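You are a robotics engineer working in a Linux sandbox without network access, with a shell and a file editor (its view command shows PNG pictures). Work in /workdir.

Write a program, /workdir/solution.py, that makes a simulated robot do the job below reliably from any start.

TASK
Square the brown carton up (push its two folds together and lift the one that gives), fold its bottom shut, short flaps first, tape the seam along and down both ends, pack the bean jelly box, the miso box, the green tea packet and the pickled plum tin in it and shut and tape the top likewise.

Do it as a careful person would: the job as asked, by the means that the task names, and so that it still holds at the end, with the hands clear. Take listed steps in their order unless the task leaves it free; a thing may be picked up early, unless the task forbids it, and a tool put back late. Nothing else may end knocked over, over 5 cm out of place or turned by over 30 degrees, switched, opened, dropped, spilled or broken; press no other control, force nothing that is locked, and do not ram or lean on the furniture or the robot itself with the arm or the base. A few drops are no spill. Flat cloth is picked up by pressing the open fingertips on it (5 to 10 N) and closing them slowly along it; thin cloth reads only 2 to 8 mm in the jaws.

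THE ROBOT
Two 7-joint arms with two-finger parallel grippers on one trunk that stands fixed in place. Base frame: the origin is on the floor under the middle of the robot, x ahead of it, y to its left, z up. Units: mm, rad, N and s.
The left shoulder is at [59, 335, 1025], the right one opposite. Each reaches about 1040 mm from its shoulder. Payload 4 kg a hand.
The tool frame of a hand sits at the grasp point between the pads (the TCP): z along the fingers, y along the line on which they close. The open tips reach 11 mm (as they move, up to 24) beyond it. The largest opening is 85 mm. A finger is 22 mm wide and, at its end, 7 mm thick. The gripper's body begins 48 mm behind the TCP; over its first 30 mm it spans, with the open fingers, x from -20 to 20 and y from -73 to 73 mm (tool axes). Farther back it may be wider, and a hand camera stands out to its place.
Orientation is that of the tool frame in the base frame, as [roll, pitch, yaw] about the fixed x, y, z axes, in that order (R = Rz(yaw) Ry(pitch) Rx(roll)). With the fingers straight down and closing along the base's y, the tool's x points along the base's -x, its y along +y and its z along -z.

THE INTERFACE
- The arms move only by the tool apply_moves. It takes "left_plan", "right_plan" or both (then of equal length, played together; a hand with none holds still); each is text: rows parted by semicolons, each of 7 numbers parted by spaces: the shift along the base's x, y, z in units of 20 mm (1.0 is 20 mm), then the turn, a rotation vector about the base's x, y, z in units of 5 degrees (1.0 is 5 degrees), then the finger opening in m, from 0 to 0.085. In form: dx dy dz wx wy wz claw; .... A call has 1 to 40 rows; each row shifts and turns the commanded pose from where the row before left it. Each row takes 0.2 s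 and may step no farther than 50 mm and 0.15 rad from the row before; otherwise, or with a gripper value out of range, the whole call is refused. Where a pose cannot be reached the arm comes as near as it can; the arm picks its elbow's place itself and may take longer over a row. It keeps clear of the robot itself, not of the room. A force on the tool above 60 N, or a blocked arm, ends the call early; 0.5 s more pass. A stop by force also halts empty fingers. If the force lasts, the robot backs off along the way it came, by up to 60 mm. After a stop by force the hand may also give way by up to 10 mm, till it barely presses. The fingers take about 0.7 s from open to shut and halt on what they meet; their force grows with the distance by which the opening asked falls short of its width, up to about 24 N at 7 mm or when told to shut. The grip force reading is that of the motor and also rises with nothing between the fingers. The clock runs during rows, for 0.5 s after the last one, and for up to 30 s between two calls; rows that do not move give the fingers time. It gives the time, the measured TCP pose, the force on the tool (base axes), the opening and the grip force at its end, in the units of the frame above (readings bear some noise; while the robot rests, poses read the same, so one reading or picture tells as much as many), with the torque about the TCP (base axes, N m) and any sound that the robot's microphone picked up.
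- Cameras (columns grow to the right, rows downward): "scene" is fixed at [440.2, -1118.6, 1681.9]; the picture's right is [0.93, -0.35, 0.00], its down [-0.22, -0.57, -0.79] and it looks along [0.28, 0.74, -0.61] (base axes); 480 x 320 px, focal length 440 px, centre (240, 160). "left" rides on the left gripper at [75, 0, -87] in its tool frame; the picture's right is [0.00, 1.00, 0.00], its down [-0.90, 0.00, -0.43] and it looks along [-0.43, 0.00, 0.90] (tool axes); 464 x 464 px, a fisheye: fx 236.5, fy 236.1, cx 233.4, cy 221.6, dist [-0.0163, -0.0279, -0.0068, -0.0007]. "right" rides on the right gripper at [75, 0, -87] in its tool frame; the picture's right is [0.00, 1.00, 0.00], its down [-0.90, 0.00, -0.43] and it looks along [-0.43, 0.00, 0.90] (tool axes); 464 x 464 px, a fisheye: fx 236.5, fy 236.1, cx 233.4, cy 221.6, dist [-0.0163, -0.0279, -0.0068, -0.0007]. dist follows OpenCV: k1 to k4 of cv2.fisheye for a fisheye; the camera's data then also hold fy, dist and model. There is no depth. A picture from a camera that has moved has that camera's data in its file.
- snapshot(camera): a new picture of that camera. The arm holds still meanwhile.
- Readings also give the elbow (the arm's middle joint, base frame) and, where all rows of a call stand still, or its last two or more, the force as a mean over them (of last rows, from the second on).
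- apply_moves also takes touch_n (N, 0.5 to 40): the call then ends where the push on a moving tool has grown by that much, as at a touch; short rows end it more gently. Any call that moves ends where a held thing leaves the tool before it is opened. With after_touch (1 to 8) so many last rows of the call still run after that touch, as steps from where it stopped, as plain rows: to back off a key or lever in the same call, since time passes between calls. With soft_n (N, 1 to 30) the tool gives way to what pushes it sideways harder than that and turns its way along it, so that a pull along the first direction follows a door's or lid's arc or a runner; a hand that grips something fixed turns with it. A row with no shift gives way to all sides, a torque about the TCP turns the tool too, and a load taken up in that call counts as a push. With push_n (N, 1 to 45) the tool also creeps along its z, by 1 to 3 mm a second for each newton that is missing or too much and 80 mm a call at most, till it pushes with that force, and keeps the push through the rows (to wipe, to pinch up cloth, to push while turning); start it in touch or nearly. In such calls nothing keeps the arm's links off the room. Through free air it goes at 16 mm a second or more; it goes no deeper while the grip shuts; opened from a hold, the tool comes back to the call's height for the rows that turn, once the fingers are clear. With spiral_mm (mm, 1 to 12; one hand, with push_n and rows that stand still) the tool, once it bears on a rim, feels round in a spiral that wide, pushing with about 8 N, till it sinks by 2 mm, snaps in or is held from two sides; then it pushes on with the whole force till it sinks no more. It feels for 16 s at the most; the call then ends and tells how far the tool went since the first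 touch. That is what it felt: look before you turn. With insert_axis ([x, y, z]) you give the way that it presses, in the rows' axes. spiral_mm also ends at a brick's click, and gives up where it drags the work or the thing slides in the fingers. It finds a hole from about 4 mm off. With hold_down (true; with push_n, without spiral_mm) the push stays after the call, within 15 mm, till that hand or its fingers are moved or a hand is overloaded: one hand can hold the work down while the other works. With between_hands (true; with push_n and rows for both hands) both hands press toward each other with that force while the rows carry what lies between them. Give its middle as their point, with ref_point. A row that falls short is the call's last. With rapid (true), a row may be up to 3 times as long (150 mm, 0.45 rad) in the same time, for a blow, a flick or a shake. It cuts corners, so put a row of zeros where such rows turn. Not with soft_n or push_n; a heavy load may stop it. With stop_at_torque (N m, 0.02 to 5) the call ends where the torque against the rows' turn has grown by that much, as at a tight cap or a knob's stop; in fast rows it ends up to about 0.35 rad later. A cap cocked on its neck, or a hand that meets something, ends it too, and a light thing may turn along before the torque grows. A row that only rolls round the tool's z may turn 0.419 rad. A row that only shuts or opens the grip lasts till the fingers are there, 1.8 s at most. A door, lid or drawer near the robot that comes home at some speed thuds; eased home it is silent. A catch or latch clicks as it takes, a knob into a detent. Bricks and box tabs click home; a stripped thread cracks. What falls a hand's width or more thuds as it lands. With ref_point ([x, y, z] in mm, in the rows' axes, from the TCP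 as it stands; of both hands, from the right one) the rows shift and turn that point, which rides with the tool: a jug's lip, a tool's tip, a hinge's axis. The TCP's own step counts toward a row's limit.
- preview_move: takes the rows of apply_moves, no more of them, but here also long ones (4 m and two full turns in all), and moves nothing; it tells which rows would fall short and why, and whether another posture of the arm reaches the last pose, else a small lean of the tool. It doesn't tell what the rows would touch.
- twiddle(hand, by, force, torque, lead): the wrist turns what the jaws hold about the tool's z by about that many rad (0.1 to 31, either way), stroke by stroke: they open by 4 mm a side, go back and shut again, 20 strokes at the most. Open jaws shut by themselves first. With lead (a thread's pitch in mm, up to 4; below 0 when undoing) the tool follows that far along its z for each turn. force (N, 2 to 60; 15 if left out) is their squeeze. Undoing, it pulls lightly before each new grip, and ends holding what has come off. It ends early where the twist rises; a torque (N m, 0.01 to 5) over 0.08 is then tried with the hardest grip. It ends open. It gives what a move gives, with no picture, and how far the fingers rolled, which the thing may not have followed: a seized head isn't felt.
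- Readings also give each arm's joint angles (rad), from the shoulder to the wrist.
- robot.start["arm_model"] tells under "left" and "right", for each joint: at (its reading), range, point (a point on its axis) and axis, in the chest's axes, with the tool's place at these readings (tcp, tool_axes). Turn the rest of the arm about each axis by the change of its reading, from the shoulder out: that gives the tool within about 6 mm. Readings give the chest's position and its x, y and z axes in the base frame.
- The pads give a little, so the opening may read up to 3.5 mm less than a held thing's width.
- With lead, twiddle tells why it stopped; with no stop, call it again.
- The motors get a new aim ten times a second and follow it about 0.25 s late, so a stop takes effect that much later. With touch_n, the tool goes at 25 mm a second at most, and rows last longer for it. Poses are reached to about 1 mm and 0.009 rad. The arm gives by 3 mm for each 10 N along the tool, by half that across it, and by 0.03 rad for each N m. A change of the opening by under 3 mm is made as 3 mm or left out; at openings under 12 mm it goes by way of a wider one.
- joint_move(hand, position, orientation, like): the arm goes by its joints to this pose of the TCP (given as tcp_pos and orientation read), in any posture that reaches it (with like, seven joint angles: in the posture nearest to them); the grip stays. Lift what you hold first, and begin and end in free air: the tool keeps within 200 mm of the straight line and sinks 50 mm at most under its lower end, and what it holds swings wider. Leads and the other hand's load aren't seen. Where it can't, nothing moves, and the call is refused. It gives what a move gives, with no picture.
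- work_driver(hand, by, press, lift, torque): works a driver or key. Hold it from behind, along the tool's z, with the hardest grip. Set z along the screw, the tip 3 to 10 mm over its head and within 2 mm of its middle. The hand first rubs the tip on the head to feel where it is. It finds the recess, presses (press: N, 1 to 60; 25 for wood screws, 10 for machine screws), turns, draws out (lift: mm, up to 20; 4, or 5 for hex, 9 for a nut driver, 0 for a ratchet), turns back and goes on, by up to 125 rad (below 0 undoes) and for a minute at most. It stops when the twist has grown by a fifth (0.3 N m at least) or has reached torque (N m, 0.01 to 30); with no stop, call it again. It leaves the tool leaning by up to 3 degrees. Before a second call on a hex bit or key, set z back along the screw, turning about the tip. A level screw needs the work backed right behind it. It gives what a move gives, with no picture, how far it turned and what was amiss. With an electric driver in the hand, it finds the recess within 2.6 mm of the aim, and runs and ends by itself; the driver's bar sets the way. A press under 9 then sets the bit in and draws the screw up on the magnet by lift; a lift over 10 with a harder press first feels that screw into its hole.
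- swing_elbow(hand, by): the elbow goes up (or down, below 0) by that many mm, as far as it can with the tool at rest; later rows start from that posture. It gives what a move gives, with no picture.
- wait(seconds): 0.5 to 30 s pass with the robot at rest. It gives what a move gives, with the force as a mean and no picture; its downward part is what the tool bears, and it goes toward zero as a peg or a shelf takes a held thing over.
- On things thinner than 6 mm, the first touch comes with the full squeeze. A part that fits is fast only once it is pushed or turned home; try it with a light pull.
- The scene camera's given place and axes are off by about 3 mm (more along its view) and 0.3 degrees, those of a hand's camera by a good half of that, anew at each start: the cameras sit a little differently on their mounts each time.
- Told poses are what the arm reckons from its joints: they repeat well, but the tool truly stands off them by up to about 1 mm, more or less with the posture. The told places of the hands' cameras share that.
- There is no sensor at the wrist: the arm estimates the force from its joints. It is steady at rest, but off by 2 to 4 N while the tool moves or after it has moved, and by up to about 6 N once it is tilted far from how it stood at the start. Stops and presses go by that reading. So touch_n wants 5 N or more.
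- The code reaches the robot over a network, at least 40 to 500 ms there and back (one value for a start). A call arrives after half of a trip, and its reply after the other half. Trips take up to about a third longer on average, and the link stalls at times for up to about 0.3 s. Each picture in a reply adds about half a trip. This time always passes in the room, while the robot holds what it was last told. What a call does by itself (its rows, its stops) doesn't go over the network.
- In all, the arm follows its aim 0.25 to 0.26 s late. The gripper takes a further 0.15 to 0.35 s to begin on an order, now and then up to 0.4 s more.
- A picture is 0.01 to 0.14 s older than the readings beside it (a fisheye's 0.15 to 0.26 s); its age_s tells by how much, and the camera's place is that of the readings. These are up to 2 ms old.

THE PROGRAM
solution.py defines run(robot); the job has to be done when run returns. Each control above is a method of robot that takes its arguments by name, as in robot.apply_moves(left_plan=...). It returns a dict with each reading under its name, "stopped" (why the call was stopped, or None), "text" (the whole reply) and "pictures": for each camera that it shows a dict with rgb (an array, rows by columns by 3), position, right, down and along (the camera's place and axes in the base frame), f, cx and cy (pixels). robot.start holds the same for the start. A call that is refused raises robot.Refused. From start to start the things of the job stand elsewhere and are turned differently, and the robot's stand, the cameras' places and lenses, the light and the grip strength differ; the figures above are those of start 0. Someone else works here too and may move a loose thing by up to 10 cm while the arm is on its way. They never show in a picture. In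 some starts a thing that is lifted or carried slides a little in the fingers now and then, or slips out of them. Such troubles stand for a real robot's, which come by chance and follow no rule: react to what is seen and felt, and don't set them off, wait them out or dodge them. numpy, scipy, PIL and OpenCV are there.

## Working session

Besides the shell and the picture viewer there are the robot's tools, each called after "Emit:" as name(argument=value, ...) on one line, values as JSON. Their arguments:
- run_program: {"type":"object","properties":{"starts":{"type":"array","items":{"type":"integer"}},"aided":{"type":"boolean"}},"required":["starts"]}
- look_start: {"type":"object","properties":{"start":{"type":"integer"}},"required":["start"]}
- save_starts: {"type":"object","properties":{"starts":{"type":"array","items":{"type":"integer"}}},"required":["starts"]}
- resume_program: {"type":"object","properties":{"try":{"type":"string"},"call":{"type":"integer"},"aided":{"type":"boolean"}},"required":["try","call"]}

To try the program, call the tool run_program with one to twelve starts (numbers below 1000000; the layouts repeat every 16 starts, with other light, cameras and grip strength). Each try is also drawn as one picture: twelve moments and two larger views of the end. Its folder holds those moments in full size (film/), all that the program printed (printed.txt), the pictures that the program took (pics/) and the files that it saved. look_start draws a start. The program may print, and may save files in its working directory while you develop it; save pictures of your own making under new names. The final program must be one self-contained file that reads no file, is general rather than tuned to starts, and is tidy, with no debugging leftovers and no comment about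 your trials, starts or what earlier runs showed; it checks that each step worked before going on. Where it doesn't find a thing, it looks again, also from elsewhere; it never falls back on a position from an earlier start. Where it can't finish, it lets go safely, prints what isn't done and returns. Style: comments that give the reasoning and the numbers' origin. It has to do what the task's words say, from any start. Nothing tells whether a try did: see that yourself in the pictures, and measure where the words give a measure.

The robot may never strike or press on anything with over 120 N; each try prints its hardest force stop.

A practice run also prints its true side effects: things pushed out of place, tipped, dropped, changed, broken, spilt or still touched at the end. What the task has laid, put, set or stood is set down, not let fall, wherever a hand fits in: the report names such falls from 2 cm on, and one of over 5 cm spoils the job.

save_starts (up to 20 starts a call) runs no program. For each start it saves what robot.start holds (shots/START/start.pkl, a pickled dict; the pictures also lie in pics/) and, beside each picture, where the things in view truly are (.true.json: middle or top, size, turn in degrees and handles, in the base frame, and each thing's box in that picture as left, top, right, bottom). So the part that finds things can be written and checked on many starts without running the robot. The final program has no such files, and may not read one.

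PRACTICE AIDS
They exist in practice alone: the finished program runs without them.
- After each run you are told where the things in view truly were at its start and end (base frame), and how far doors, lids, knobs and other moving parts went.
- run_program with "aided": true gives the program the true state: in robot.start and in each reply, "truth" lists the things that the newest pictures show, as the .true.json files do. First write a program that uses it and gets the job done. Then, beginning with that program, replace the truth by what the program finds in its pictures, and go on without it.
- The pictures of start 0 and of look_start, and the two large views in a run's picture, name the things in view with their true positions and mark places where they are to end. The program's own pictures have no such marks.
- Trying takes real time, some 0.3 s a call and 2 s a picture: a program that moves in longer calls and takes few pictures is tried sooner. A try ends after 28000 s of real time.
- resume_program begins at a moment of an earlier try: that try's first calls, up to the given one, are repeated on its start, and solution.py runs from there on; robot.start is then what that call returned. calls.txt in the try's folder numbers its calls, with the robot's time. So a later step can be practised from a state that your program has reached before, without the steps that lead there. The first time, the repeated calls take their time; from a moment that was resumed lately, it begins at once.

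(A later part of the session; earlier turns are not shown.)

```bash
cd /workdir; cp -r src tmp/src_ctx15a; wc -l src/*; cat src/80_job.py
```

```text
   147 src/10_geometry.py
   186 src/20_body.py
   187 src/30_things.py
   244 src/40_planner.py
   157 src/50_motion.py
   254 src/60_vision.py
   457 src/70_plans.py
   753 src/80_job.py
    11 src/90_run.py
  2396 total


# ---------------------------------------------------------------------------------------
# Knowing where things are
# ---------------------------------------------------------------------------------------

class Scene:
    """Where everything is thought to be, and the looking that keeps that true."""

    def __init__(self, robot):
        self.bot = Bot(robot)
        self.greys = dict.fromkeys(HANDS, GREY)
        self.room = self.carton = None
        self.things = {}    # by name, what lies about
        self.packed = {}    # by name, what is in the carton, in the carton's own frame
        self.grip = None    # while the right hand has the gun: the tool's place and axes in the gun's frame
        self.busy = set()   # the hands that hold flaps down
        self.taken = None   # the name of what has been picked up and not yet put down, and the hand

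    def contents(self, carton=None):
        carton = carton or self.carton
        return [thing.turned(carton.axes, carton.centre + carton.axes @ thing.centre) for thing in self.packed.values()]

    def around(self, carton=None, without=()):
        """Everything that can be bumped into. Things that are to stay untouched count larger, by what they may be off."""
        carton = carton or self.carton
        unexplored = self.room.table + np.r_[70 * Z, np.zeros(12)]
        return np.vstack([self.room.table, self.room.rest, carton.solids() if carton else unexplored]
                         + [thing.solids() for thing in self.contents(carton)]
                         + [thing.solids(9 if name == TRAY else 4) for name, thing in self.things.items() if name not in without])

    def nearest(self, point):
        """The hands, the one with the shorter way to a point first."""
        return sorted(HANDS, key=lambda h: norm(self.bot.arms[h].shoulder - point))

    def view(self, hand):
        self.bot.call("snapshot", camera=hand)
        return View(self.bot.last["pictures"][hand], np.vstack([self.bot.balls(h, False) for h in HANDS]), self.greys[hand])

    def look_at(self, hand, target, turned=0):
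        """Takes a hand to where it sees a point from as high above as it can."""
        bot, solids = self.bot, self.around()
        home = bearing(bot.arms[hand].shoulder - target) + turned
        looks = ((plan_look, bot, hand, target, solids, bot.told[hand].gap, (300, 420), (home - 50, home + 50), (0, lean)) for lean in (20, 45, 65))
        bot.begin(best_plan(bot, "look", looks), solids)

    def stand_back(self, hand, postures=()):
        """Takes a hand to where it sees the carton, clear of the other arm as that is now and in these postures."""
        bot, solids = self.bot, self.around()
        other = np.vstack([bot.balls(OTHER[hand])] + [bot.arms[OTHER[hand]].balls(q, 85) for q in postures])
        look = (clear_of, other, plan_look, bot, hand, self.carton.centre, solids, bot.told[hand].gap)
        bot.begin(best_plan(bot, "stand back", [look]), solids)

    def hiding(self, name):
        """The blocks that may hide a thing."""
        others = [self.carton, *self.contents(), *self.things.values()]
        return np.vstack([NOTHING] + [thing.solids() for thing in others if thing and thing.name not in (name, TRAY)])

    def search(self, guesses, views, reach=120, swing=30):
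        """Finds a thing near one of some guesses; where these views don't show it, free hands look again from elsewhere.

        Gives the thing, and whether the hands could stay where they were.
        """
        name, centre = guesses[0].name, guesses[0].centre
        hands = [h for h in self.nearest(centre) if h not in self.busy | self.bot.carrying]
        for again, turned in enumerate((0, 60, -60, 0, 120, None)):
            thing, fit = find(views, guesses, self.hiding(name), reach + 40 * again, min(swing + 30 * again, 180), self.bot.random)
            # It takes less to show that a thing is where it was.
            if fit.convincing(0.33 if near(thing, guesses[0]) else 0.44 - 0.015 * again):
                return thing, not again
            if turned is None or not hands:
                raise Trouble("I could not find the " + name)
            hand = hands[again // 3 % len(hands)]
            with contextlib.suppress(NoWay):
                self.look_at(hand, centre, turned)
            views = [self.view(hand)]

    def review(self, views, but):
        """Looks at whatever else lies near the hands. Tells whether all of it is still where it was, within what plans allow."""
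        still = True
        for name, thing in self.things.items():
            if name not in (but, *(self.taken or ())) and min(distance(self.bot.place(h), thing.solids()) for h in HANDS) < 170:
                seen, fit = find(views, [thing], self.hiding(name), 110, 30, self.bot.random)
                if fit.convincing(0.55):
                    self.things[name], still = seen, still and near(seen, thing, 14, 180 if name == TIN else 10)
        return still

    def survey(self):
        """The tray is looked for on the table's left third, the carton on its middle and the gun on its right."""
        room = self.room = find_room([View(picture) for picture in self.bot.robot.start["pictures"].values()])
        at = lambda left, depth=180: room.corner + room.deep * col(depth) + room.leftward * col(left)
        for hand, left in zip(HANDS, (-330, -950)):
            self.look_at(hand, at(left))
        views, random = [], self.bot.random
        for hand in HANDS:
            view = self.view(hand)
            self.greys[hand] = view.grey(at(random.uniform(-1350, -20, 3000), random.uniform(30, 400, 3000)))
            views.append(view.against(self.greys[hand]))
        # Flat cartons lie with their bottom flaps toward the packer.
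        flat = Carton(at(-650), np.column_stack([room.leftward, Z, room.deep]), 2).resting()
        carton = self.search([flat], views, 250, 50)[0]
        for name, left, swing in ((GUN, -950, 90), (TRAY, -330, 90)):
            self.things[name] = self.search([Thing(name, at(left), turn(Z, room.yaw)).resting()], views, 250, swing)[0]
        for name in GOODS:
            guess = Thing(name, self.things[TRAY].centre, self.things[TRAY].axes).resting(TABLE + TRAY_FLOOR)
            self.things[name] = self.search([guess], views, 120, 90)[0]
        self.carton = carton

    def see_carton(self, *rivals):
        """Looks where the carton is, or whether one of these rival states is nearer the truth.

        Tells whether the hands, and the things beside them, have stayed where they were.
        """
        views = [self.view(h) for h in HANDS]
        if not self.busy:
            self.carton, stayed = self.search([self.carton, *rivals], views)
            return stayed and self.review(views, "carton")
        # Held down, it can't have gone far; and the hands that hold it may see next to nothing of it.
        carton, fit = find(views, [self.carton], NOTHING, 10, 4, self.bot.random)
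        if fit.convincing() and near(carton, self.carton, 40, 15):
            self.carton = carton
        return True

    def see_flaps(self, walls, searched=False):
        """Measures how far some upper flaps are folded."""
        views = [self.view(h) for h in HANDS]
        for wall in walls:
            state = lambda n: self.carton.folded(wall, n[3]).moved(n * (1, 1, 1, 0))
            fits = [Fit(views, lambda n: state(n).looks(), Carton.colours, (0, 0, 0, angle), (5, 5, 3, 7), NOTHING, self.bot.random)
                    for angle in range(0, 91, 10)]
            # Without clear evidence to the contrary, the flap is where it should be.
            best = max(fits, key=lambda f: f.worth - min(abs(f.numbers[3] - self.carton.flaps[1, wall]) / 4, 5))
            if best.convincing():
                self.carton = state(best.numbers)
            elif not searched:      # the whole carton may have slid
                self.see_carton(self.carton.folded(walls, 10))
                return self.see_flaps(walls, True)

    def see_thing(self, name, hand):
        """The same for any other thing."""
        views = [self.view(hand)]
        self.things[name], stayed = self.search([self.things[name]], views, swing=45)
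        return stayed and self.review(views, name)

    def note_packed(self, thing):
        axes = self.carton.axes
        self.packed[thing.name], self.taken = thing.turned(axes.T, (thing.centre - self.carton.centre) @ axes), None
        del self.things[thing.name]

    def find_fallen(self, name, hand):
        """What has slipped out of a hand may lie on any side: on the table, on the tray, or in the carton."""
        carton, below = self.carton, self.bot.place(hand)
        sides = [np.eye(3), turn(X, 90), turn(X, -90) if name == GUN else turn(Y, 90), turn(X, 180)][:3 + (name in (GUN, TIN))]
        self.things.pop(name, None)
        if name != GUN and (np.abs((below - carton.centre) @ carton.axes)[:2] < (LONG / 2, WIDE / 2)).all():
            guesses = [Thing(name, below, side).resting(carton.centre[2] - HIGH / 2 + SUNK) for side in sides]
            self.things[name], fit = find([self.view(h) for h in HANDS], guesses, self.hiding(name), 80, 180, self.bot.random)
            return self.note_packed(self.things[name])
        with contextlib.suppress(NoWay):
            self.look_at(hand, level(below, TABLE))
        guesses = [Thing(name, below, side).resting(TABLE + TRAY_FLOOR / 2 * (name != GUN)) for side in sides]
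        self.things[name] = self.search(guesses, [self.view(hand)], 200, 180)[0]

    def hold_gun(self, grip):
        """Notes how the right hand holds the gun, or (None) that it doesn't."""
        self.grip = grip
        self.bot.arms["right"].load = (np.zeros((0, 5)) if grip is None
                                       else np.hstack([(GUN_BALLS[:, :3] - grip[0]) @ grip[1], GUN_BALLS[:, 3:]]))

    def see_grip(self):
        """Between the pads the gun can slide two ways and pivot. Tells whether its roller is still where it was."""
        place, tool, grip, view = self.bot.place("right"), self.bot.tool("right"), self.grip, self.view("right")
        slid = lambda n: (grip[0] + vec(n[0], 0, n[1]), turn(Y, n[2]) @ grip[1])

        def gun(held):
            return Thing(GUN, place - tool @ held[1].T @ held[0], tool @ held[1].T)

        fits = [Fit([view], lambda n: gun(slid(n)).looks(), gun(grip).colours, (along, 0, pivot), (5, 5, 4), NOTHING, self.bot.random)
                for pivot in range(-32, 33, 8) for along in (-20, 0, 20)]
        best = max(fits, key=lambda f: f.worth - norm(f.numbers) / 4)
        if best.support < 0.45:
            raise Trouble("the tape gun is not in the hand as it should be")
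        self.hold_gun(slid(best.numbers))
        roller = [held.centre + held.axes @ ROLLER for held in (gun(grip), gun(self.grip))]
        return norm(roller[1] - roller[0]) < 5


# ---------------------------------------------------------------------------------------
# The job
# ---------------------------------------------------------------------------------------

class Job(Scene):
    def __init__(self, robot):
        super().__init__(robot)
        self.spot = self.seam = None        # where the carton is worked on, and its seam's bearing
        self.folds, self.holding = {}, None     # each hand's plan for its long flap; the left hand's pose on both
        self.gun_home = self.gun_taken = None   # where the gun belongs, if it was slid nearer, and where it was picked up

    def plan(self, what, plans, idle):
        """The best of some plans. If the idle hand leaves no way, it is planned without, and then stands back farther."""
        try:
            return best_plan(self.bot, what, plans())
        except NoWay:
            if not idle:
                raise
        plan = best_plan(self.bot, what, [(clear_of, self.bot.balls(idle)[:1], *option) for option in plans()])
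        self.stand_back(idle, plan.joints[OTHER[idle]][::2])
        return plan

    def prepare(self, what, plans, name="carton", hand=None, idle=None):
        """Plans a step and goes to its start. There, and again just above a thing, it looks whether that has been moved."""
        def unmoved():
            stayed = self.see_thing(name, hand) if hand else self.see_carton()
            return stayed and plan.follow(planned, self.things.get(name, self.carton))

        for _ in range(5):
            planned, plan = self.things.get(name, self.carton), self.plan(what, plans, idle)
            self.bot.begin(plan, self.around())
            if unmoved():
                if "hover" not in plan.stages:
                    return plan
                self.bot.play(plan, "hover")
                if unmoved():
                    return plan
        raise Trouble("the %s kept moving" % name)

    def check_squeeze(self, leftward, least, most):
        """Whether something between the hands holds them apart, by so many mm more than they were told."""
        bot = self.bot
        return least < sum(SIDE[h] * (bot.place(h) - bot.told[h].place) @ leftward for h in HANDS) < most

    def check_there(self, hand, slack):
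        """Whether nothing keeps a hand more than slack mm from where it was told to be."""
        return norm(self.bot.place(hand) - self.bot.told[hand].place) < slack

    def check_gap(self, hand, width):
        return -4.5 < self.bot.gap(hand) - width < 3

    def take(self, plan, stage, name, hand, width):
        """Goes down round a thing, feeling for anything in the way, and grips it."""
        bot = self.bot
        if not bot.play(plan, stage, step=8, touch_n=9):
            bot.grip(**{hand: 0})
            self.taken = name, hand
            if self.check_gap(hand, width):
                return
        raise Trouble("the fingers did not get hold of the " + name)

    def choose_spot(self):
        """Where the standing carton is worked on, and which way its seam runs.

        It has to stand on the table, clear of tray and gun, within both arms' reach; and the right
        wrist's straight way of 510 mm while taping has to stay in the ring that the wrist can reach.
        The left arm must get past the right shoulder to where its wrist is as it folds its long flap.
        """
        room, arms = self.room, self.bot.arms
        depth, left, seam = (a.ravel() for a in np.meshgrid(np.arange(100, 260, 10), np.arange(-1300, -200, 10), np.arange(-60, 21, 3)))
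        centre = room.corner + room.deep * col(depth) + room.leftward * col(left)
        far, across = heading(seam), heading(seam + 90)
        outline = centre[:, None] + np.stack([far * a * LONG / 2 + across * b * WIDE / 2
                                              for a in (-1, 0, 1) for b in (-1, 0, 1)], 1)
< truncated lines 273-470 >
...           self.carton = plan.outcome()
            self.see_flaps([wall])
        raise Trouble("a short flap would not fold")

    def fold_long(self, plan, hand):
        """Folding a long flap takes up to 15 N; far more means that it has met a short flap's edge."""
        bot, self.folds[hand] = self.bot, plan
        bot.play(plan, "near", only=hand, step=10)
        if bot.play(plan, "fold", only=hand, step=6, angle=0.06, touch_n=32):
            raise Trouble("a long flap jammed")
        bot.play(plan, "press", only=hand, step=6)

    def fold_three(self):
        """Folds the short flaps, and one hand holds them down till the other one has folded a long flap onto them."""
        if self.busy:       # it has been tried before, and the flaps have sprung back since
            self.busy, self.carton = set(), self.carton.folded([1, 3], 0.6 * SPANNED)
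            self.see_flaps([0, 1, 2, 3])
        self.crease()
        bot, (holder, helper) = self.bot, self.nearest(self.carton.centre)
        plan = self.prepare("fold a long flap", lambda: [(plan_long_flap, helper, self.carton, self.around, wall)
                                                         for wall in sorted((1, 3), key=self.deepest)])
        bot.play(plan, "over", only=holder)
        bot.play(plan, "catch", "span", only=holder, step=5, angle=0.05)
        self.carton, self.busy = self.carton.folded([1, 3], SPANNED), {holder}
        self.see_carton()
        plan.follow(plan.result, self.carton)
        self.fold_long(plan, helper)
        bot.play(plan, "withdraw", only=holder)
        bot.play(plan, "turn", only=helper, step=6)
        self.carton, self.busy = plan.outcome(), {helper}

    def reseat(self, hand):
        """A hand that holds a long flap may have dragged the carton, and be in the other flap's way. Then it eases
        off and slides to its place. Tells whether it had to.
        """
        bot, plan = self.bot, self.folds[hand]
        plan.follow(plan.result, self.carton)
        seat = plan.poses("press", "turn")[hand][-1]
        off = norm(level(seat.place - bot.told[hand].place)) > 7
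        bot.go({hand: [Pose(level(bot.place(hand), seat.place[2] + 20), bot.tool(hand), 0), seat + Z * 20] * int(off) + [seat]}, step=5)
        return off

    def fold_last(self):
        """Folds the other long flap, and leaves the left hand holding them all."""
        bot, hand, plan = self.bot, next(h for h in HANDS if h not in self.busy), None
        later = bot.arms["left"].balls(self.folds["left"].joints["left"][-1], 62) if hand == "right" else bot.balls("right")
        for _ in range(3):
            if not self.reseat(OTHER[hand]) and plan:
                break
            plan = self.prepare("fold a long flap", lambda: [(plan_long_flap, hand, self.carton, self.around, None, later)])
        self.fold_long(plan, hand)
        bot.play(plan, "turn", step=6, angle=0.06)
        bot.play(self.folds["left"], "spread", "hold", only="left", step=5)
        bot.play(self.folds["right"], "leave", only="right")
        self.holding, self.busy = self.folds["left"].poses("spread")["left"][-1], {"left"}
        self.carton = self.carton.folded([0, 1, 2, 3], 90)
        self.see_carton()

    def slide_gun(self, goal):
        """goal() gives where the gun is to lie."""
        bot = self.bot
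        plan = self.prepare("slide the tape gun", lambda: [(plan_gun_slide, self.things[GUN], goal(), self.around(without=[GUN]))], GUN, "right")
        self.take(plan, "on", GUN, "right", 22)
        bot.play(plan, "slide", gap=0, step=8, angle=0.04)
        bot.grip(right=50)
        bot.play(plan, "leave")
        self.things[GUN], self.taken = plan.outcome(), None

    def take_gun(self):
        """The gun is carried by a steep grip; where the arm doesn't reach that, it first slides the gun nearer."""
        def excess():
            way = bot.arms["right"].shoulder - at_gun(self.things[GUN], grip, 0).back(WRIST).place
            return unit(level(way)), norm(way) - REACH[1] + 20

        def nearer():
            home.append(self.things[GUN])
            return home[-1].turned(np.eye(3), home[-1].centre + excess()[0] * (excess()[1] + 15))

        bot, grip, home = self.bot, gun_grip(), []
        if excess()[1] > 0:
            self.slide_gun(nearer)
            if not self.gun_taken:      # else it has only fallen there
                self.gun_home = self.gun_home or home[-1]
        plan = self.prepare("take the tape gun", lambda: [(plan_gun, self.things[GUN], grip, self.around())], GUN, "right")
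        self.take(plan, "on", GUN, "right", 22)
        lying = self.things.pop(GUN)
        self.gun_taken = self.gun_taken or lying
        self.hold_gun(grip)
        bot.carrying.add("right")
        bot.play(plan, "up", gap=0, step=10)
        self.see_grip()

    def roll(self, plan, stage, into, extra, bounds, give=4.8):
        """Rolls tape onto a face of the carton, and gives the shift into that face which this took.

        The tape sticks under 5 N or more, but 8 N prise the gun out of line. So the roller goes a
        little at a time, and its aim is corrected (within bounds) till the arm gives by so many mm.
        """
        bot = self.bot
        for pose in plan.poses(stage)["right"]:
            bot.go({"right": [pose + into * extra]}, step=6, angle=0.05)
            extra = np.clip(extra + give - (bot.told["right"].place - bot.place("right")) @ into, *bounds)
        return extra

    def roll_end(self, plan, stage, into):
        for more in (0, 3):
            since = len(self.bot.heard)
            extra = self.roll(plan, stage, into, more, (more, more + 6), 4.8 + more)
            if self.bot.heard[since:].count("rip") > 1:
                return {"right": into * extra}
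        raise Trouble("the tape did not stick to the carton's end")

    def check_tape(self, since, rips):
        """Tape that sticks is heard coming off the roll every 18 mm; where it goes on after a gap, it snaps."""
        if "snap" in self.bot.heard[since:] or len(self.bot.heard) - since < rips:
            raise Trouble("the tape did not stick all along the seam")

    def lay_tape(self, plan):
        bot, far = self.bot, self.carton.axes[:, 0]
        bot.play(plan, "start", only="left", step=6)
        self.roll_end(plan, "up", -far)
        since = len(bot.heard)
        bot.play(plan, "over", only="right", step=6, angle=0.05)
        extra = self.roll(plan, "on", -Z, 0, (-6, 8))
        self.check_tape(since, 4)
        bot.play(plan, "make way", only="left", step=12)
        bot.play(plan, "brace", only="left", step=6)
        self.holding = plan.poses("brace")["left"][0] + Z * HOLD
        self.roll(plan, "along", -Z, extra, (extra - 3, extra + 3))
        bot.play(plan, "round", only="right", shift={"right": -Z * extra}, step=6, angle=0.05)
        shift = self.roll_end(plan, "down", far)
        self.check_tape(since, 13)
        for stage in ("cut", "cut again"):
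            bot.play(plan, stage, only="right", shift=shift, step=4, angle=0.03)
            if bot.heard[-1] == "snap":
                return
        raise Trouble("the blade did not cut the tape")

    def tape(self):
        if self.grip:       # a try has failed, and the gun may have shifted in the fingers
            self.put_gun_back()
            self.see_carton()
        self.take_gun()
        bot, solids = self.bot, self.around()
        for _ in range(4):
            plan = best_plan(bot, "tape the seam", [(plan_tape, self.carton, self.grip, self.holding, solids)])
            bot.begin(plan, solids)
            if self.see_grip():
                break
        try:
            self.lay_tape(plan)
        except Trouble:
            # Going back the way it came would drag at the carton: the gun is drawn off along its handle.
            bot.go({"right": [Pose(bot.place("right"), bot.tool("right"), 0) - bot.tool("right") @ self.grip[1][0] * 70]})
            bot.trail = []
            raise
        bot.play(plan, "leave", only="right", step=10)
        bot.play(plan, "let go")
        self.busy, bot.trail = set(), []

    def put_gun_back(self):
        if not self.grip:
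            self.take_gun()
        bot, solids = self.bot, self.around()
        self.see_grip()
        if not self.busy:
            self.stand_back("left")
        for _ in range(4):
            grip = self.grip
            self.hold_gun(None)     # the plan is to bring the gun to the table, not to keep it clear of it
            try:
                plan = best_plan(bot, "put the tape gun back", [(plan_gun, self.gun_taken, grip, solids, 0)])
            finally:
                self.hold_gun(grip)
            bot.begin(plan, solids)
            if self.see_grip():
                break
        lying = plan.poses("on")["right"][0]
        bot.go({"right": [lying + Z * 15]})
        bot.go({"right": [lying + Z * -2]}, step=3)
        bot.carrying.clear()
        self.hold_gun(None)
        self.things[GUN], self.gun_taken, self.taken = self.gun_taken, None, None
        bot.grip(right=50)
        bot.go({"right": [p.opened(50) for p in plan.poses("start", "hover")["right"][::-1]]})
        bot.trail = []
        self.see_thing(GUN, "right")

    def finish_seam(self):
        if self.gun_taken:
            self.put_gun_back()
        self.see_carton()

    def slide_gun_home(self):
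        if self.gun_home:
            self.slide_gun(lambda: self.gun_home)

    def foot(self, name):
        """Where a thing is to stand. The hand fits in only on the carton's middle line, so there is a stack toward each end.

        They are kept as low as can be, for the short flaps must dip in to take a crease. With 12 mm
        left to the end walls, the longest things stand 16 mm apart.
        """
        def stacked(ends):
            """With the rest put toward these ends: how high it all gets, and where this thing stands."""
            spans = [(*np.sort(c[:, 0])[[0, -1]], c[:, 2].max()) for t in self.packed.values() for c in [np.vstack(corners(t.solids()))]]
            for (length, _, height), end in zip(sizes, ends):
                along, floor = end * min(LONG / 2 - 12 - length / 2, 62), SUNK - HIGH / 2
                under = [span for span in spans if span[0] - 4 < along + length / 2 and along - length / 2 < span[1] + 4]
                if under:
                    low, high, floor = max(under, key=lambda span: span[2])
                    along = np.clip((low + high) / 2, -abs(along), abs(along))
                spans.append((along - length / 2, along + length / 2, floor + height))
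            low, high, top = spans[-len(sizes)]
            return round(max(span[2] for span in spans)), vec((low + high) / 2, 0, top - sizes[0][2])

        rest = [name] + [other for other in GOODS if other in self.things and other != name]
        sizes = [self.things[other].outline()[0] for other in rest]
        return self.carton.centre + self.carton.axes @ min(map(stacked, itertools.product((1, -1), repeat=len(rest))), key=lambda s: s[0])[1]

    def pack(self, name):
        if name in self.packed:
            return
        bot, (hand, other) = self.bot, self.nearest(self.things[name].centre)
        self.stand_back(other)
        self.see_carton()
        self.put_in_place()
        carton = self.carton
        plan = self.prepare("pack the " + name, lambda: [
            (plan_pack, hand, self.things[name], spare, carton, self.foot(name), self.around(without=[TRAY]), self.around(without=[name]))
            for spare in (18, 12)], name, hand, other)
        width = self.things[name].outline()[0][1]
        self.take(plan, "near", name, hand, width)
        bot.carrying.add(hand)
        bot.play(plan, "lift", gap=0, step=12)
        plan.follow(carton, carton)
        bot.play(plan, "carry", gap=0, step=18)
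        self.see_carton()
        if not plan.follow(carton, self.carton) or bot.play(plan, "in", gap=0, step=10, touch_n=12):
            raise Trouble("the way into the carton was not free")
        # A touch that comes much too early is the other stack's edge: then the thing goes down nearer to its end wall.
        foot = (plan.outcome().centre - self.carton.centre) @ self.carton.axes
        shift, down = {hand: 0 * Z}, plan.poses("down")[hand][0]
        bot.go({hand: [down.opened(0) - 3 * Z]}, step=4, touch_n=7)
        if (bot.place(hand) - down.place)[2] > 15:
            shift[hand] = self.carton.axes[:, 0] * np.sign(foot[0]) * 8
            bot.go({hand: [bot.told[hand] + 8 * Z, bot.told[hand] + 8 * Z + shift[hand]]}, step=4)
            bot.go({hand: [down.opened(0) - 3 * Z + shift[hand]]}, step=4, touch_n=7)
        bot.carrying.clear()
        self.note_packed(plan.outcome().moved(np.append(shift[hand][:2], 0)))
        bot.grip(**{hand: width + 9})
        bot.trail = []
        bot.play(plan, "leave", shift=shift, step=15)

    def recover(self):
        """After trouble the hands go back, and what they had picked up and no longer hold is looked for."""
        self.bot.retreat()
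        if self.taken and not self.bot.carrying:
            self.hold_gun(None)
            self.find_fallen(*self.taken)

    def manage(self, name, step):
        """Tells whether a step got done. After trouble it is begun anew, from how things then stand."""
        for attempt in range(4):
            try:
                if attempt:
                    self.recover()
                step()
                self.bot.trail = []
                return True
            except (Trouble, self.bot.robot.Refused) as trouble:
                print("As I went to %s: %s." % (name, trouble))
        return False

    def give_up(self):
        """Puts down what is held and takes the hands off the carton."""
        def let_go(hand):
            self.bot.go({hand: [self.bot.told[hand].back(60) + Z * 60]}, touch_n=25)

        steps = [self.bot.retreat] + [lambda hand=hand: let_go(hand) for hand in self.busy]
        for step in steps + [lambda: self.grip and self.put_gun_back(), self.slide_gun_home]:
            with contextlib.suppress(Trouble, self.bot.robot.Refused):
                step()

    def steps(self):
        def seal(end):
            return [("fold the %s's short flaps and a long one" % end, self.fold_three), ("fold its last flap", self.fold_last),
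                    ("tape the " + end, self.tape), ("put the tape gun back", self.finish_seam)]

        return ([("find the things", self.survey), ("choose where to work", self.choose_spot), ("square the carton", self.square),
                 ("stand the carton bottom up", lambda: self.stand(-1)), ("put it in place", self.put_in_place)]
                + seal("bottom")
                + [("turn the carton over", lambda: self.stand(-1)), ("put it in place", self.put_in_place)]
                + [("pack the " + name, lambda name=name: self.pack(name)) for name in GOODS]
                + seal("top") + [("slide the tape gun home", self.slide_gun_home)])
```

```bash
cd /workdir; sed -n 270,472p src/80_job.py
```

```text
                           (distance(wrist[2] + arms["right"].shoulder, room.rest) - 42) / 22, (passing - 290) / 22])
        merit = (np.minimum(scores.min(0), 1) - np.maximum(span["left"], span["right"] - 80) / 300
                 - np.maximum(span["left"] - 560, 0) * (span["left"] < span["right"] - 150) / 1500 - np.abs(seam + 30) / 300)
        self.spot, self.seam = centre[merit.argmax()], float(seam[merit.argmax()])

    def handier(self):
        """Where a push on its far edge can take the flat carton so that its folds are nearer to the arms and have room."""
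        carton, room = self.carton, self.room
        length, yaw, slip = (a.ravel() for a in np.meshgrid(np.arange(40, 170, 10), np.arange(-36, 37, 3), np.arange(-15, 16, 5)))
        start = bearing(carton.axes[:, 2])
        way = -heading(start + yaw / 2 + slip) * col(length)

        def at(t, along, far):
            return carton.centre + way * t + heading(start + yaw * t + 90) * along + heading(start + yaw * t) * far

        half = (LONG + WIDE) / 2
        sides = lambda t: np.stack([at(t, a, f) for a in (-half, half) for f in np.linspace(-1, 1, 9) * (HIGH / 2 + FLAP)], 1)
        beside = np.vstack([self.things[TRAY].solids(), self.things[GUN].solids()])
        gaps = [distance(sides(t), beside).min(1) for t in (0.3, 0.6, 1)]
        folds = {h: at(1, half * SIDE[h], 0) for h in HANDS}
        # An arm that leans by 30 degrees reaches 860 mm over the table; a turn takes 3 mm of way for each degree.
        scores = ([(930 - norm(level(folds[h] - self.bot.arms[h].shoulder))) / 70 for h in HANDS]
                  + [(room.depth(folds[h]) - 45) / 8 for h in HANDS]
                  + [(distance(folds[h], beside) - 20) / 40 for h in HANDS]
                  + [gaps[0] / 10, gaps[1] / 15, gaps[2] / 28, np.where(3 * np.abs(yaw) > length, -9, 9)])
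        best = (np.minimum(1, np.min(scores, 0)) - length / 800 - np.abs(yaw) / 300 - np.abs(slip) / 150).argmax()
        if room.depth(carton.centre + way[best]) < 45:
            raise NoWay("the hands can't get at both folds")
        return carton.turned(turn(Z, yaw[best]), carton.centre + way[best])

    def squarings(self):
        # Leaning over at 135 degrees, the left wall must pass above the tray and what is on it.
        carton = self.carton
        fold = carton.wall(0)[0] + carton.axes[:, 0] * LONG / 2
        free = distance(fold + carton.axes[:, 2] * col(np.linspace(-127, 127, 9)), self.things[TRAY].solids()).min()
        return ((plan_squaring, carton, slide, self.around) for slide in np.clip(np.array([75, 120, 45]) - free, 0, 110))

    def slide_carton(self):
        bot, hand = self.bot, self.nearest(self.carton.centre)[0]
        self.stand_back(OTHER[hand])
        plan = self.prepare("slide the carton", lambda: [(plan_slide, hand, self.carton, self.handier(), self.around)], idle=OTHER[hand])
        bot.play(plan, "down")
        bot.play(plan, "push", step=6, angle=0.03)
        bot.play(plan, "leave")
        self.carton = plan.outcome()
        self.see_carton()

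    def lift_fold(self, higher):
        """Pushes the flat carton's folds together and lifts the one that gives, with the right tips so many mm higher than usual."""
        bot = self.bot
        plan, leftward = self.prepare("square the carton", self.squarings), self.carton.axes[:, 0]
        bot.play(plan, "down")
        bot.play(plan, "low", step=4)
        if not all(self.check_there(h, 4) for h in HANDS):
            bot.retreat()
            raise NoWay("something lies beside the carton's folds")
        # Heights count to a millimetre here, so the arms' own small misses are made up for.
        shift = {h: Z * (bot.told[h].place[2] - bot.place(h)[2] + higher * (h == "right")) for h in HANDS}
        # A carton that is lifted without opening stays 22 mm longer than one that has opened to 40 degrees.
        for stage, least, most in (("squeeze", 8, 40), ("crack", 3, 22)):
            bot.play(plan, stage, shift=shift, step=3)
            if not self.check_squeeze(leftward, least, most):
                bot.retreat()
                return
        bot.play(plan, "raise", step=7, angle=0.06)
        bot.play(plan, "let go", step=25)
        bot.play(plan, "beyond", step=8)
        bot.call("wait", seconds=15)    # card creeps: the creases take their set only after some seconds
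        bot.play(plan, "back", step=8)
        bot.play(plan, "leave")
        flat, self.carton = self.carton, plan.outcome().but(skew=88).resting()
        self.see_carton(flat)

    def square(self):
        """A tip that is too high passes over the fold, one that is too low gives it no lever: so other heights are tried.

        Where the hands can't get at both folds, the carton is first slid toward the table's edge.
        """
        heights = [0, -1.3, 1.3, -2.6, 0]
        for _ in range(8):
            if self.carton.skew > 70 or not heights:
                break
            try:
                self.lift_fold(heights[0])
                del heights[0]
            except NoWay:
                self.slide_carton()
        if self.carton.skew < 70:
            raise Trouble("the carton's fold did not give")

    def quarter_turn(self, index, end):
        """Turns the carton about one of its axes (by index) toward having its end (+1 or -1) up."""
        def plans():
            carton = self.carton
            axis = carton.axes[:, index] * np.sign(carton.axes[:, index] @ heading(self.room.yaw / 2 + 90))
            senses = [s for s in (1, -1) if (turn(axis, 90 * s) @ carton.axes[:, 2])[2] * end > -0.5]
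            wanted = wrap(self.seam + 90 * index - bearing(axis), 180)
            for yaw, spot in ((np.clip(wanted, -25, 25), self.spot), (0, carton.centre)):
                for driver, sense in itertools.product(self.nearest(carton.centre), senses):
                    yield (plan_quarter_turn, carton, axis, sense, driver, yaw, spot, self.around)

        plan = self.prepare("turn the carton", plans)
        self.bot.play(plan, "near")
        self.bot.play(plan, "take", step=5)
        self.bot.play(plan, "turn", step=12, angle=0.07)
        self.bot.play(plan, "set", step=5)
        self.bot.play(plan, "leave")
        unturned, self.carton = self.carton, plan.outcome()
        self.see_carton(unturned.but(centre=level(self.carton.centre, unturned.centre[2])))

    def stand(self, end):
        """Turns the carton till its end (+1 or -1, in its present frame) is up."""
        for _ in range(5):
            upright = self.carton.axes[2]
            if upright[2] * end > 0.7:
                return
            self.quarter_turn(0 if abs(upright[1]) > 0.7 else 1, end)
        raise Trouble("the carton would not turn")

    def put_in_place(self):
        """Draws the standing carton to the spot, its seam the right way; and sets it square, unless tape does that."""
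        def plans():
            carton = self.carton
            upright = [i for i in range(4) if carton.flaps[1, i] < 15]
            for yaw in sorted((self.seam, self.seam + 180), key=lambda a: abs(wrap(a - bearing(carton.axes[:, 0])))):
                goal = carton.turned(turn(Z, yaw - bearing(carton.axes[:, 0])), level(self.spot, carton.centre[2]))
                for wall in sorted(upright, key=lambda i: norm(carton.wall(i)[0] - bot.arms[hand].shoulder) + 100 * (i % 2)):
                    walls = {hand: wall, OTHER[hand]: (wall + 2) % 4} if both else {hand: wall}
                    yield plan_drag, walls, carton, goal.but(skew=90) if both else goal, self.around

        bot, leeway = self.bot, 2.2 + 2 * (self.carton.flaps[1, [1, 3]].min() > 45)     # from 5 degrees on, short flaps bind
        for attempt in range(5):
            self.carton = self.carton.facing(self.seam)
            off, turned = norm(level(self.carton.centre - self.spot)), abs(bearing(self.carton.axes[:, 0]) - self.seam)
            askew = self.carton.flaps[0].min() < 45 and abs(self.carton.skew - 90) > leeway + attempt / 4
            if off < 14 and turned < 4 and not askew:
                return
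            both = askew and off < 40 and turned < 12
            hand = self.nearest(self.spot)[1 if both else 0]
            if not both:
                self.stand_back(OTHER[hand])
            try:
                plan = self.prepare("move the carton", plans, idle=None if both else OTHER[hand])
            except NoWay:
                if not both:
                    raise
                leeway = np.inf     # only one hand reaches an upright flap: the flaps will have to square it as they go in
                continue
            bot.play(plan, "near", step=12)
            bot.grip(**dict.fromkeys(plan.ways, 0))
            bot.play(plan, "drag", "set", gap=0, step=12, angle=0.07)
            bot.grip(**dict.fromkeys(plan.ways, 26))
            bot.play(plan, "leave")
            self.carton = plan.outcome()
            self.see_carton()
        raise Trouble("the carton would not go to its place")

    def deepest(self, wall):
        """How far a short flap can be folded in before its tip meets what is packed."""
        inward = self.carton.axes[:, 0] * (2 - wall)
        tops = [corners(thing.solids())[..., 2].max() for thing in self.contents() if (thing.centre - self.carton.centre) @ inward > 0]
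        room = self.carton.flap(wall)[0][2] - max(tops, default=0) - 3
        return 90 + np.degrees(np.arcsin(min(room / FLAP, 0.45)))

    def crease(self):
        """Folds each short flap in, so that it stays more than half shut."""
        bot, hands = self.bot, self.nearest(self.spot)
        for _ in range(7):
            self.put_in_place()
            wall = min((1, 3), key=lambda i: (self.carton.flaps[1, i] > 45, self.deepest(i)))
            if self.carton.flaps[1, wall] > 45:
                return
            self.stand_back(hands[1])
            try:
                plan = self.prepare("fold a short flap", lambda: [
                    (plan_crease, hands[0], self.carton, wall, self.deepest(wall) - less, self.around) for less in (0, 8)], idle=hands[1])
            except NoWay:
                hands.reverse()
                continue
            bot.play(plan, "near")
            bot.play(plan, "edge", step=4)
            if self.carton.flaps[1, wall] < 10 and self.check_there(hands[0], 3):
                bot.retreat()       # the fingers have gone down beside the edge
                self.see_flaps([wall])
                continue
            bot.play(plan, "fold", step=6, angle=0.06)
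            if self.check_there(hands[0], 9):
                bot.call("wait", seconds=8)     # for the crease to take its set
            bot.play(plan, "leave", step=12)
            self.carton = plan.outcome()
            self.see_flaps([wall])
        raise Trouble("a short flap would not fold")

    def fold_long(self, plan, hand):
        """Folding a long flap takes up to 15 N; far more means that it has met a short flap's edge."""
        bot, self.folds[hand] = self.bot, plan
        bot.play(plan, "near", only=hand, step=10)
        if bot.play(plan, "fold", only=hand, step=6, angle=0.06, touch_n=32):
            raise Trouble("a long flap jammed")
        bot.play(plan, "press", only=hand, step=6)

    def fold_three(self):
        """Folds the short flaps, and one hand holds them down till the other one has folded a long flap onto them."""
```

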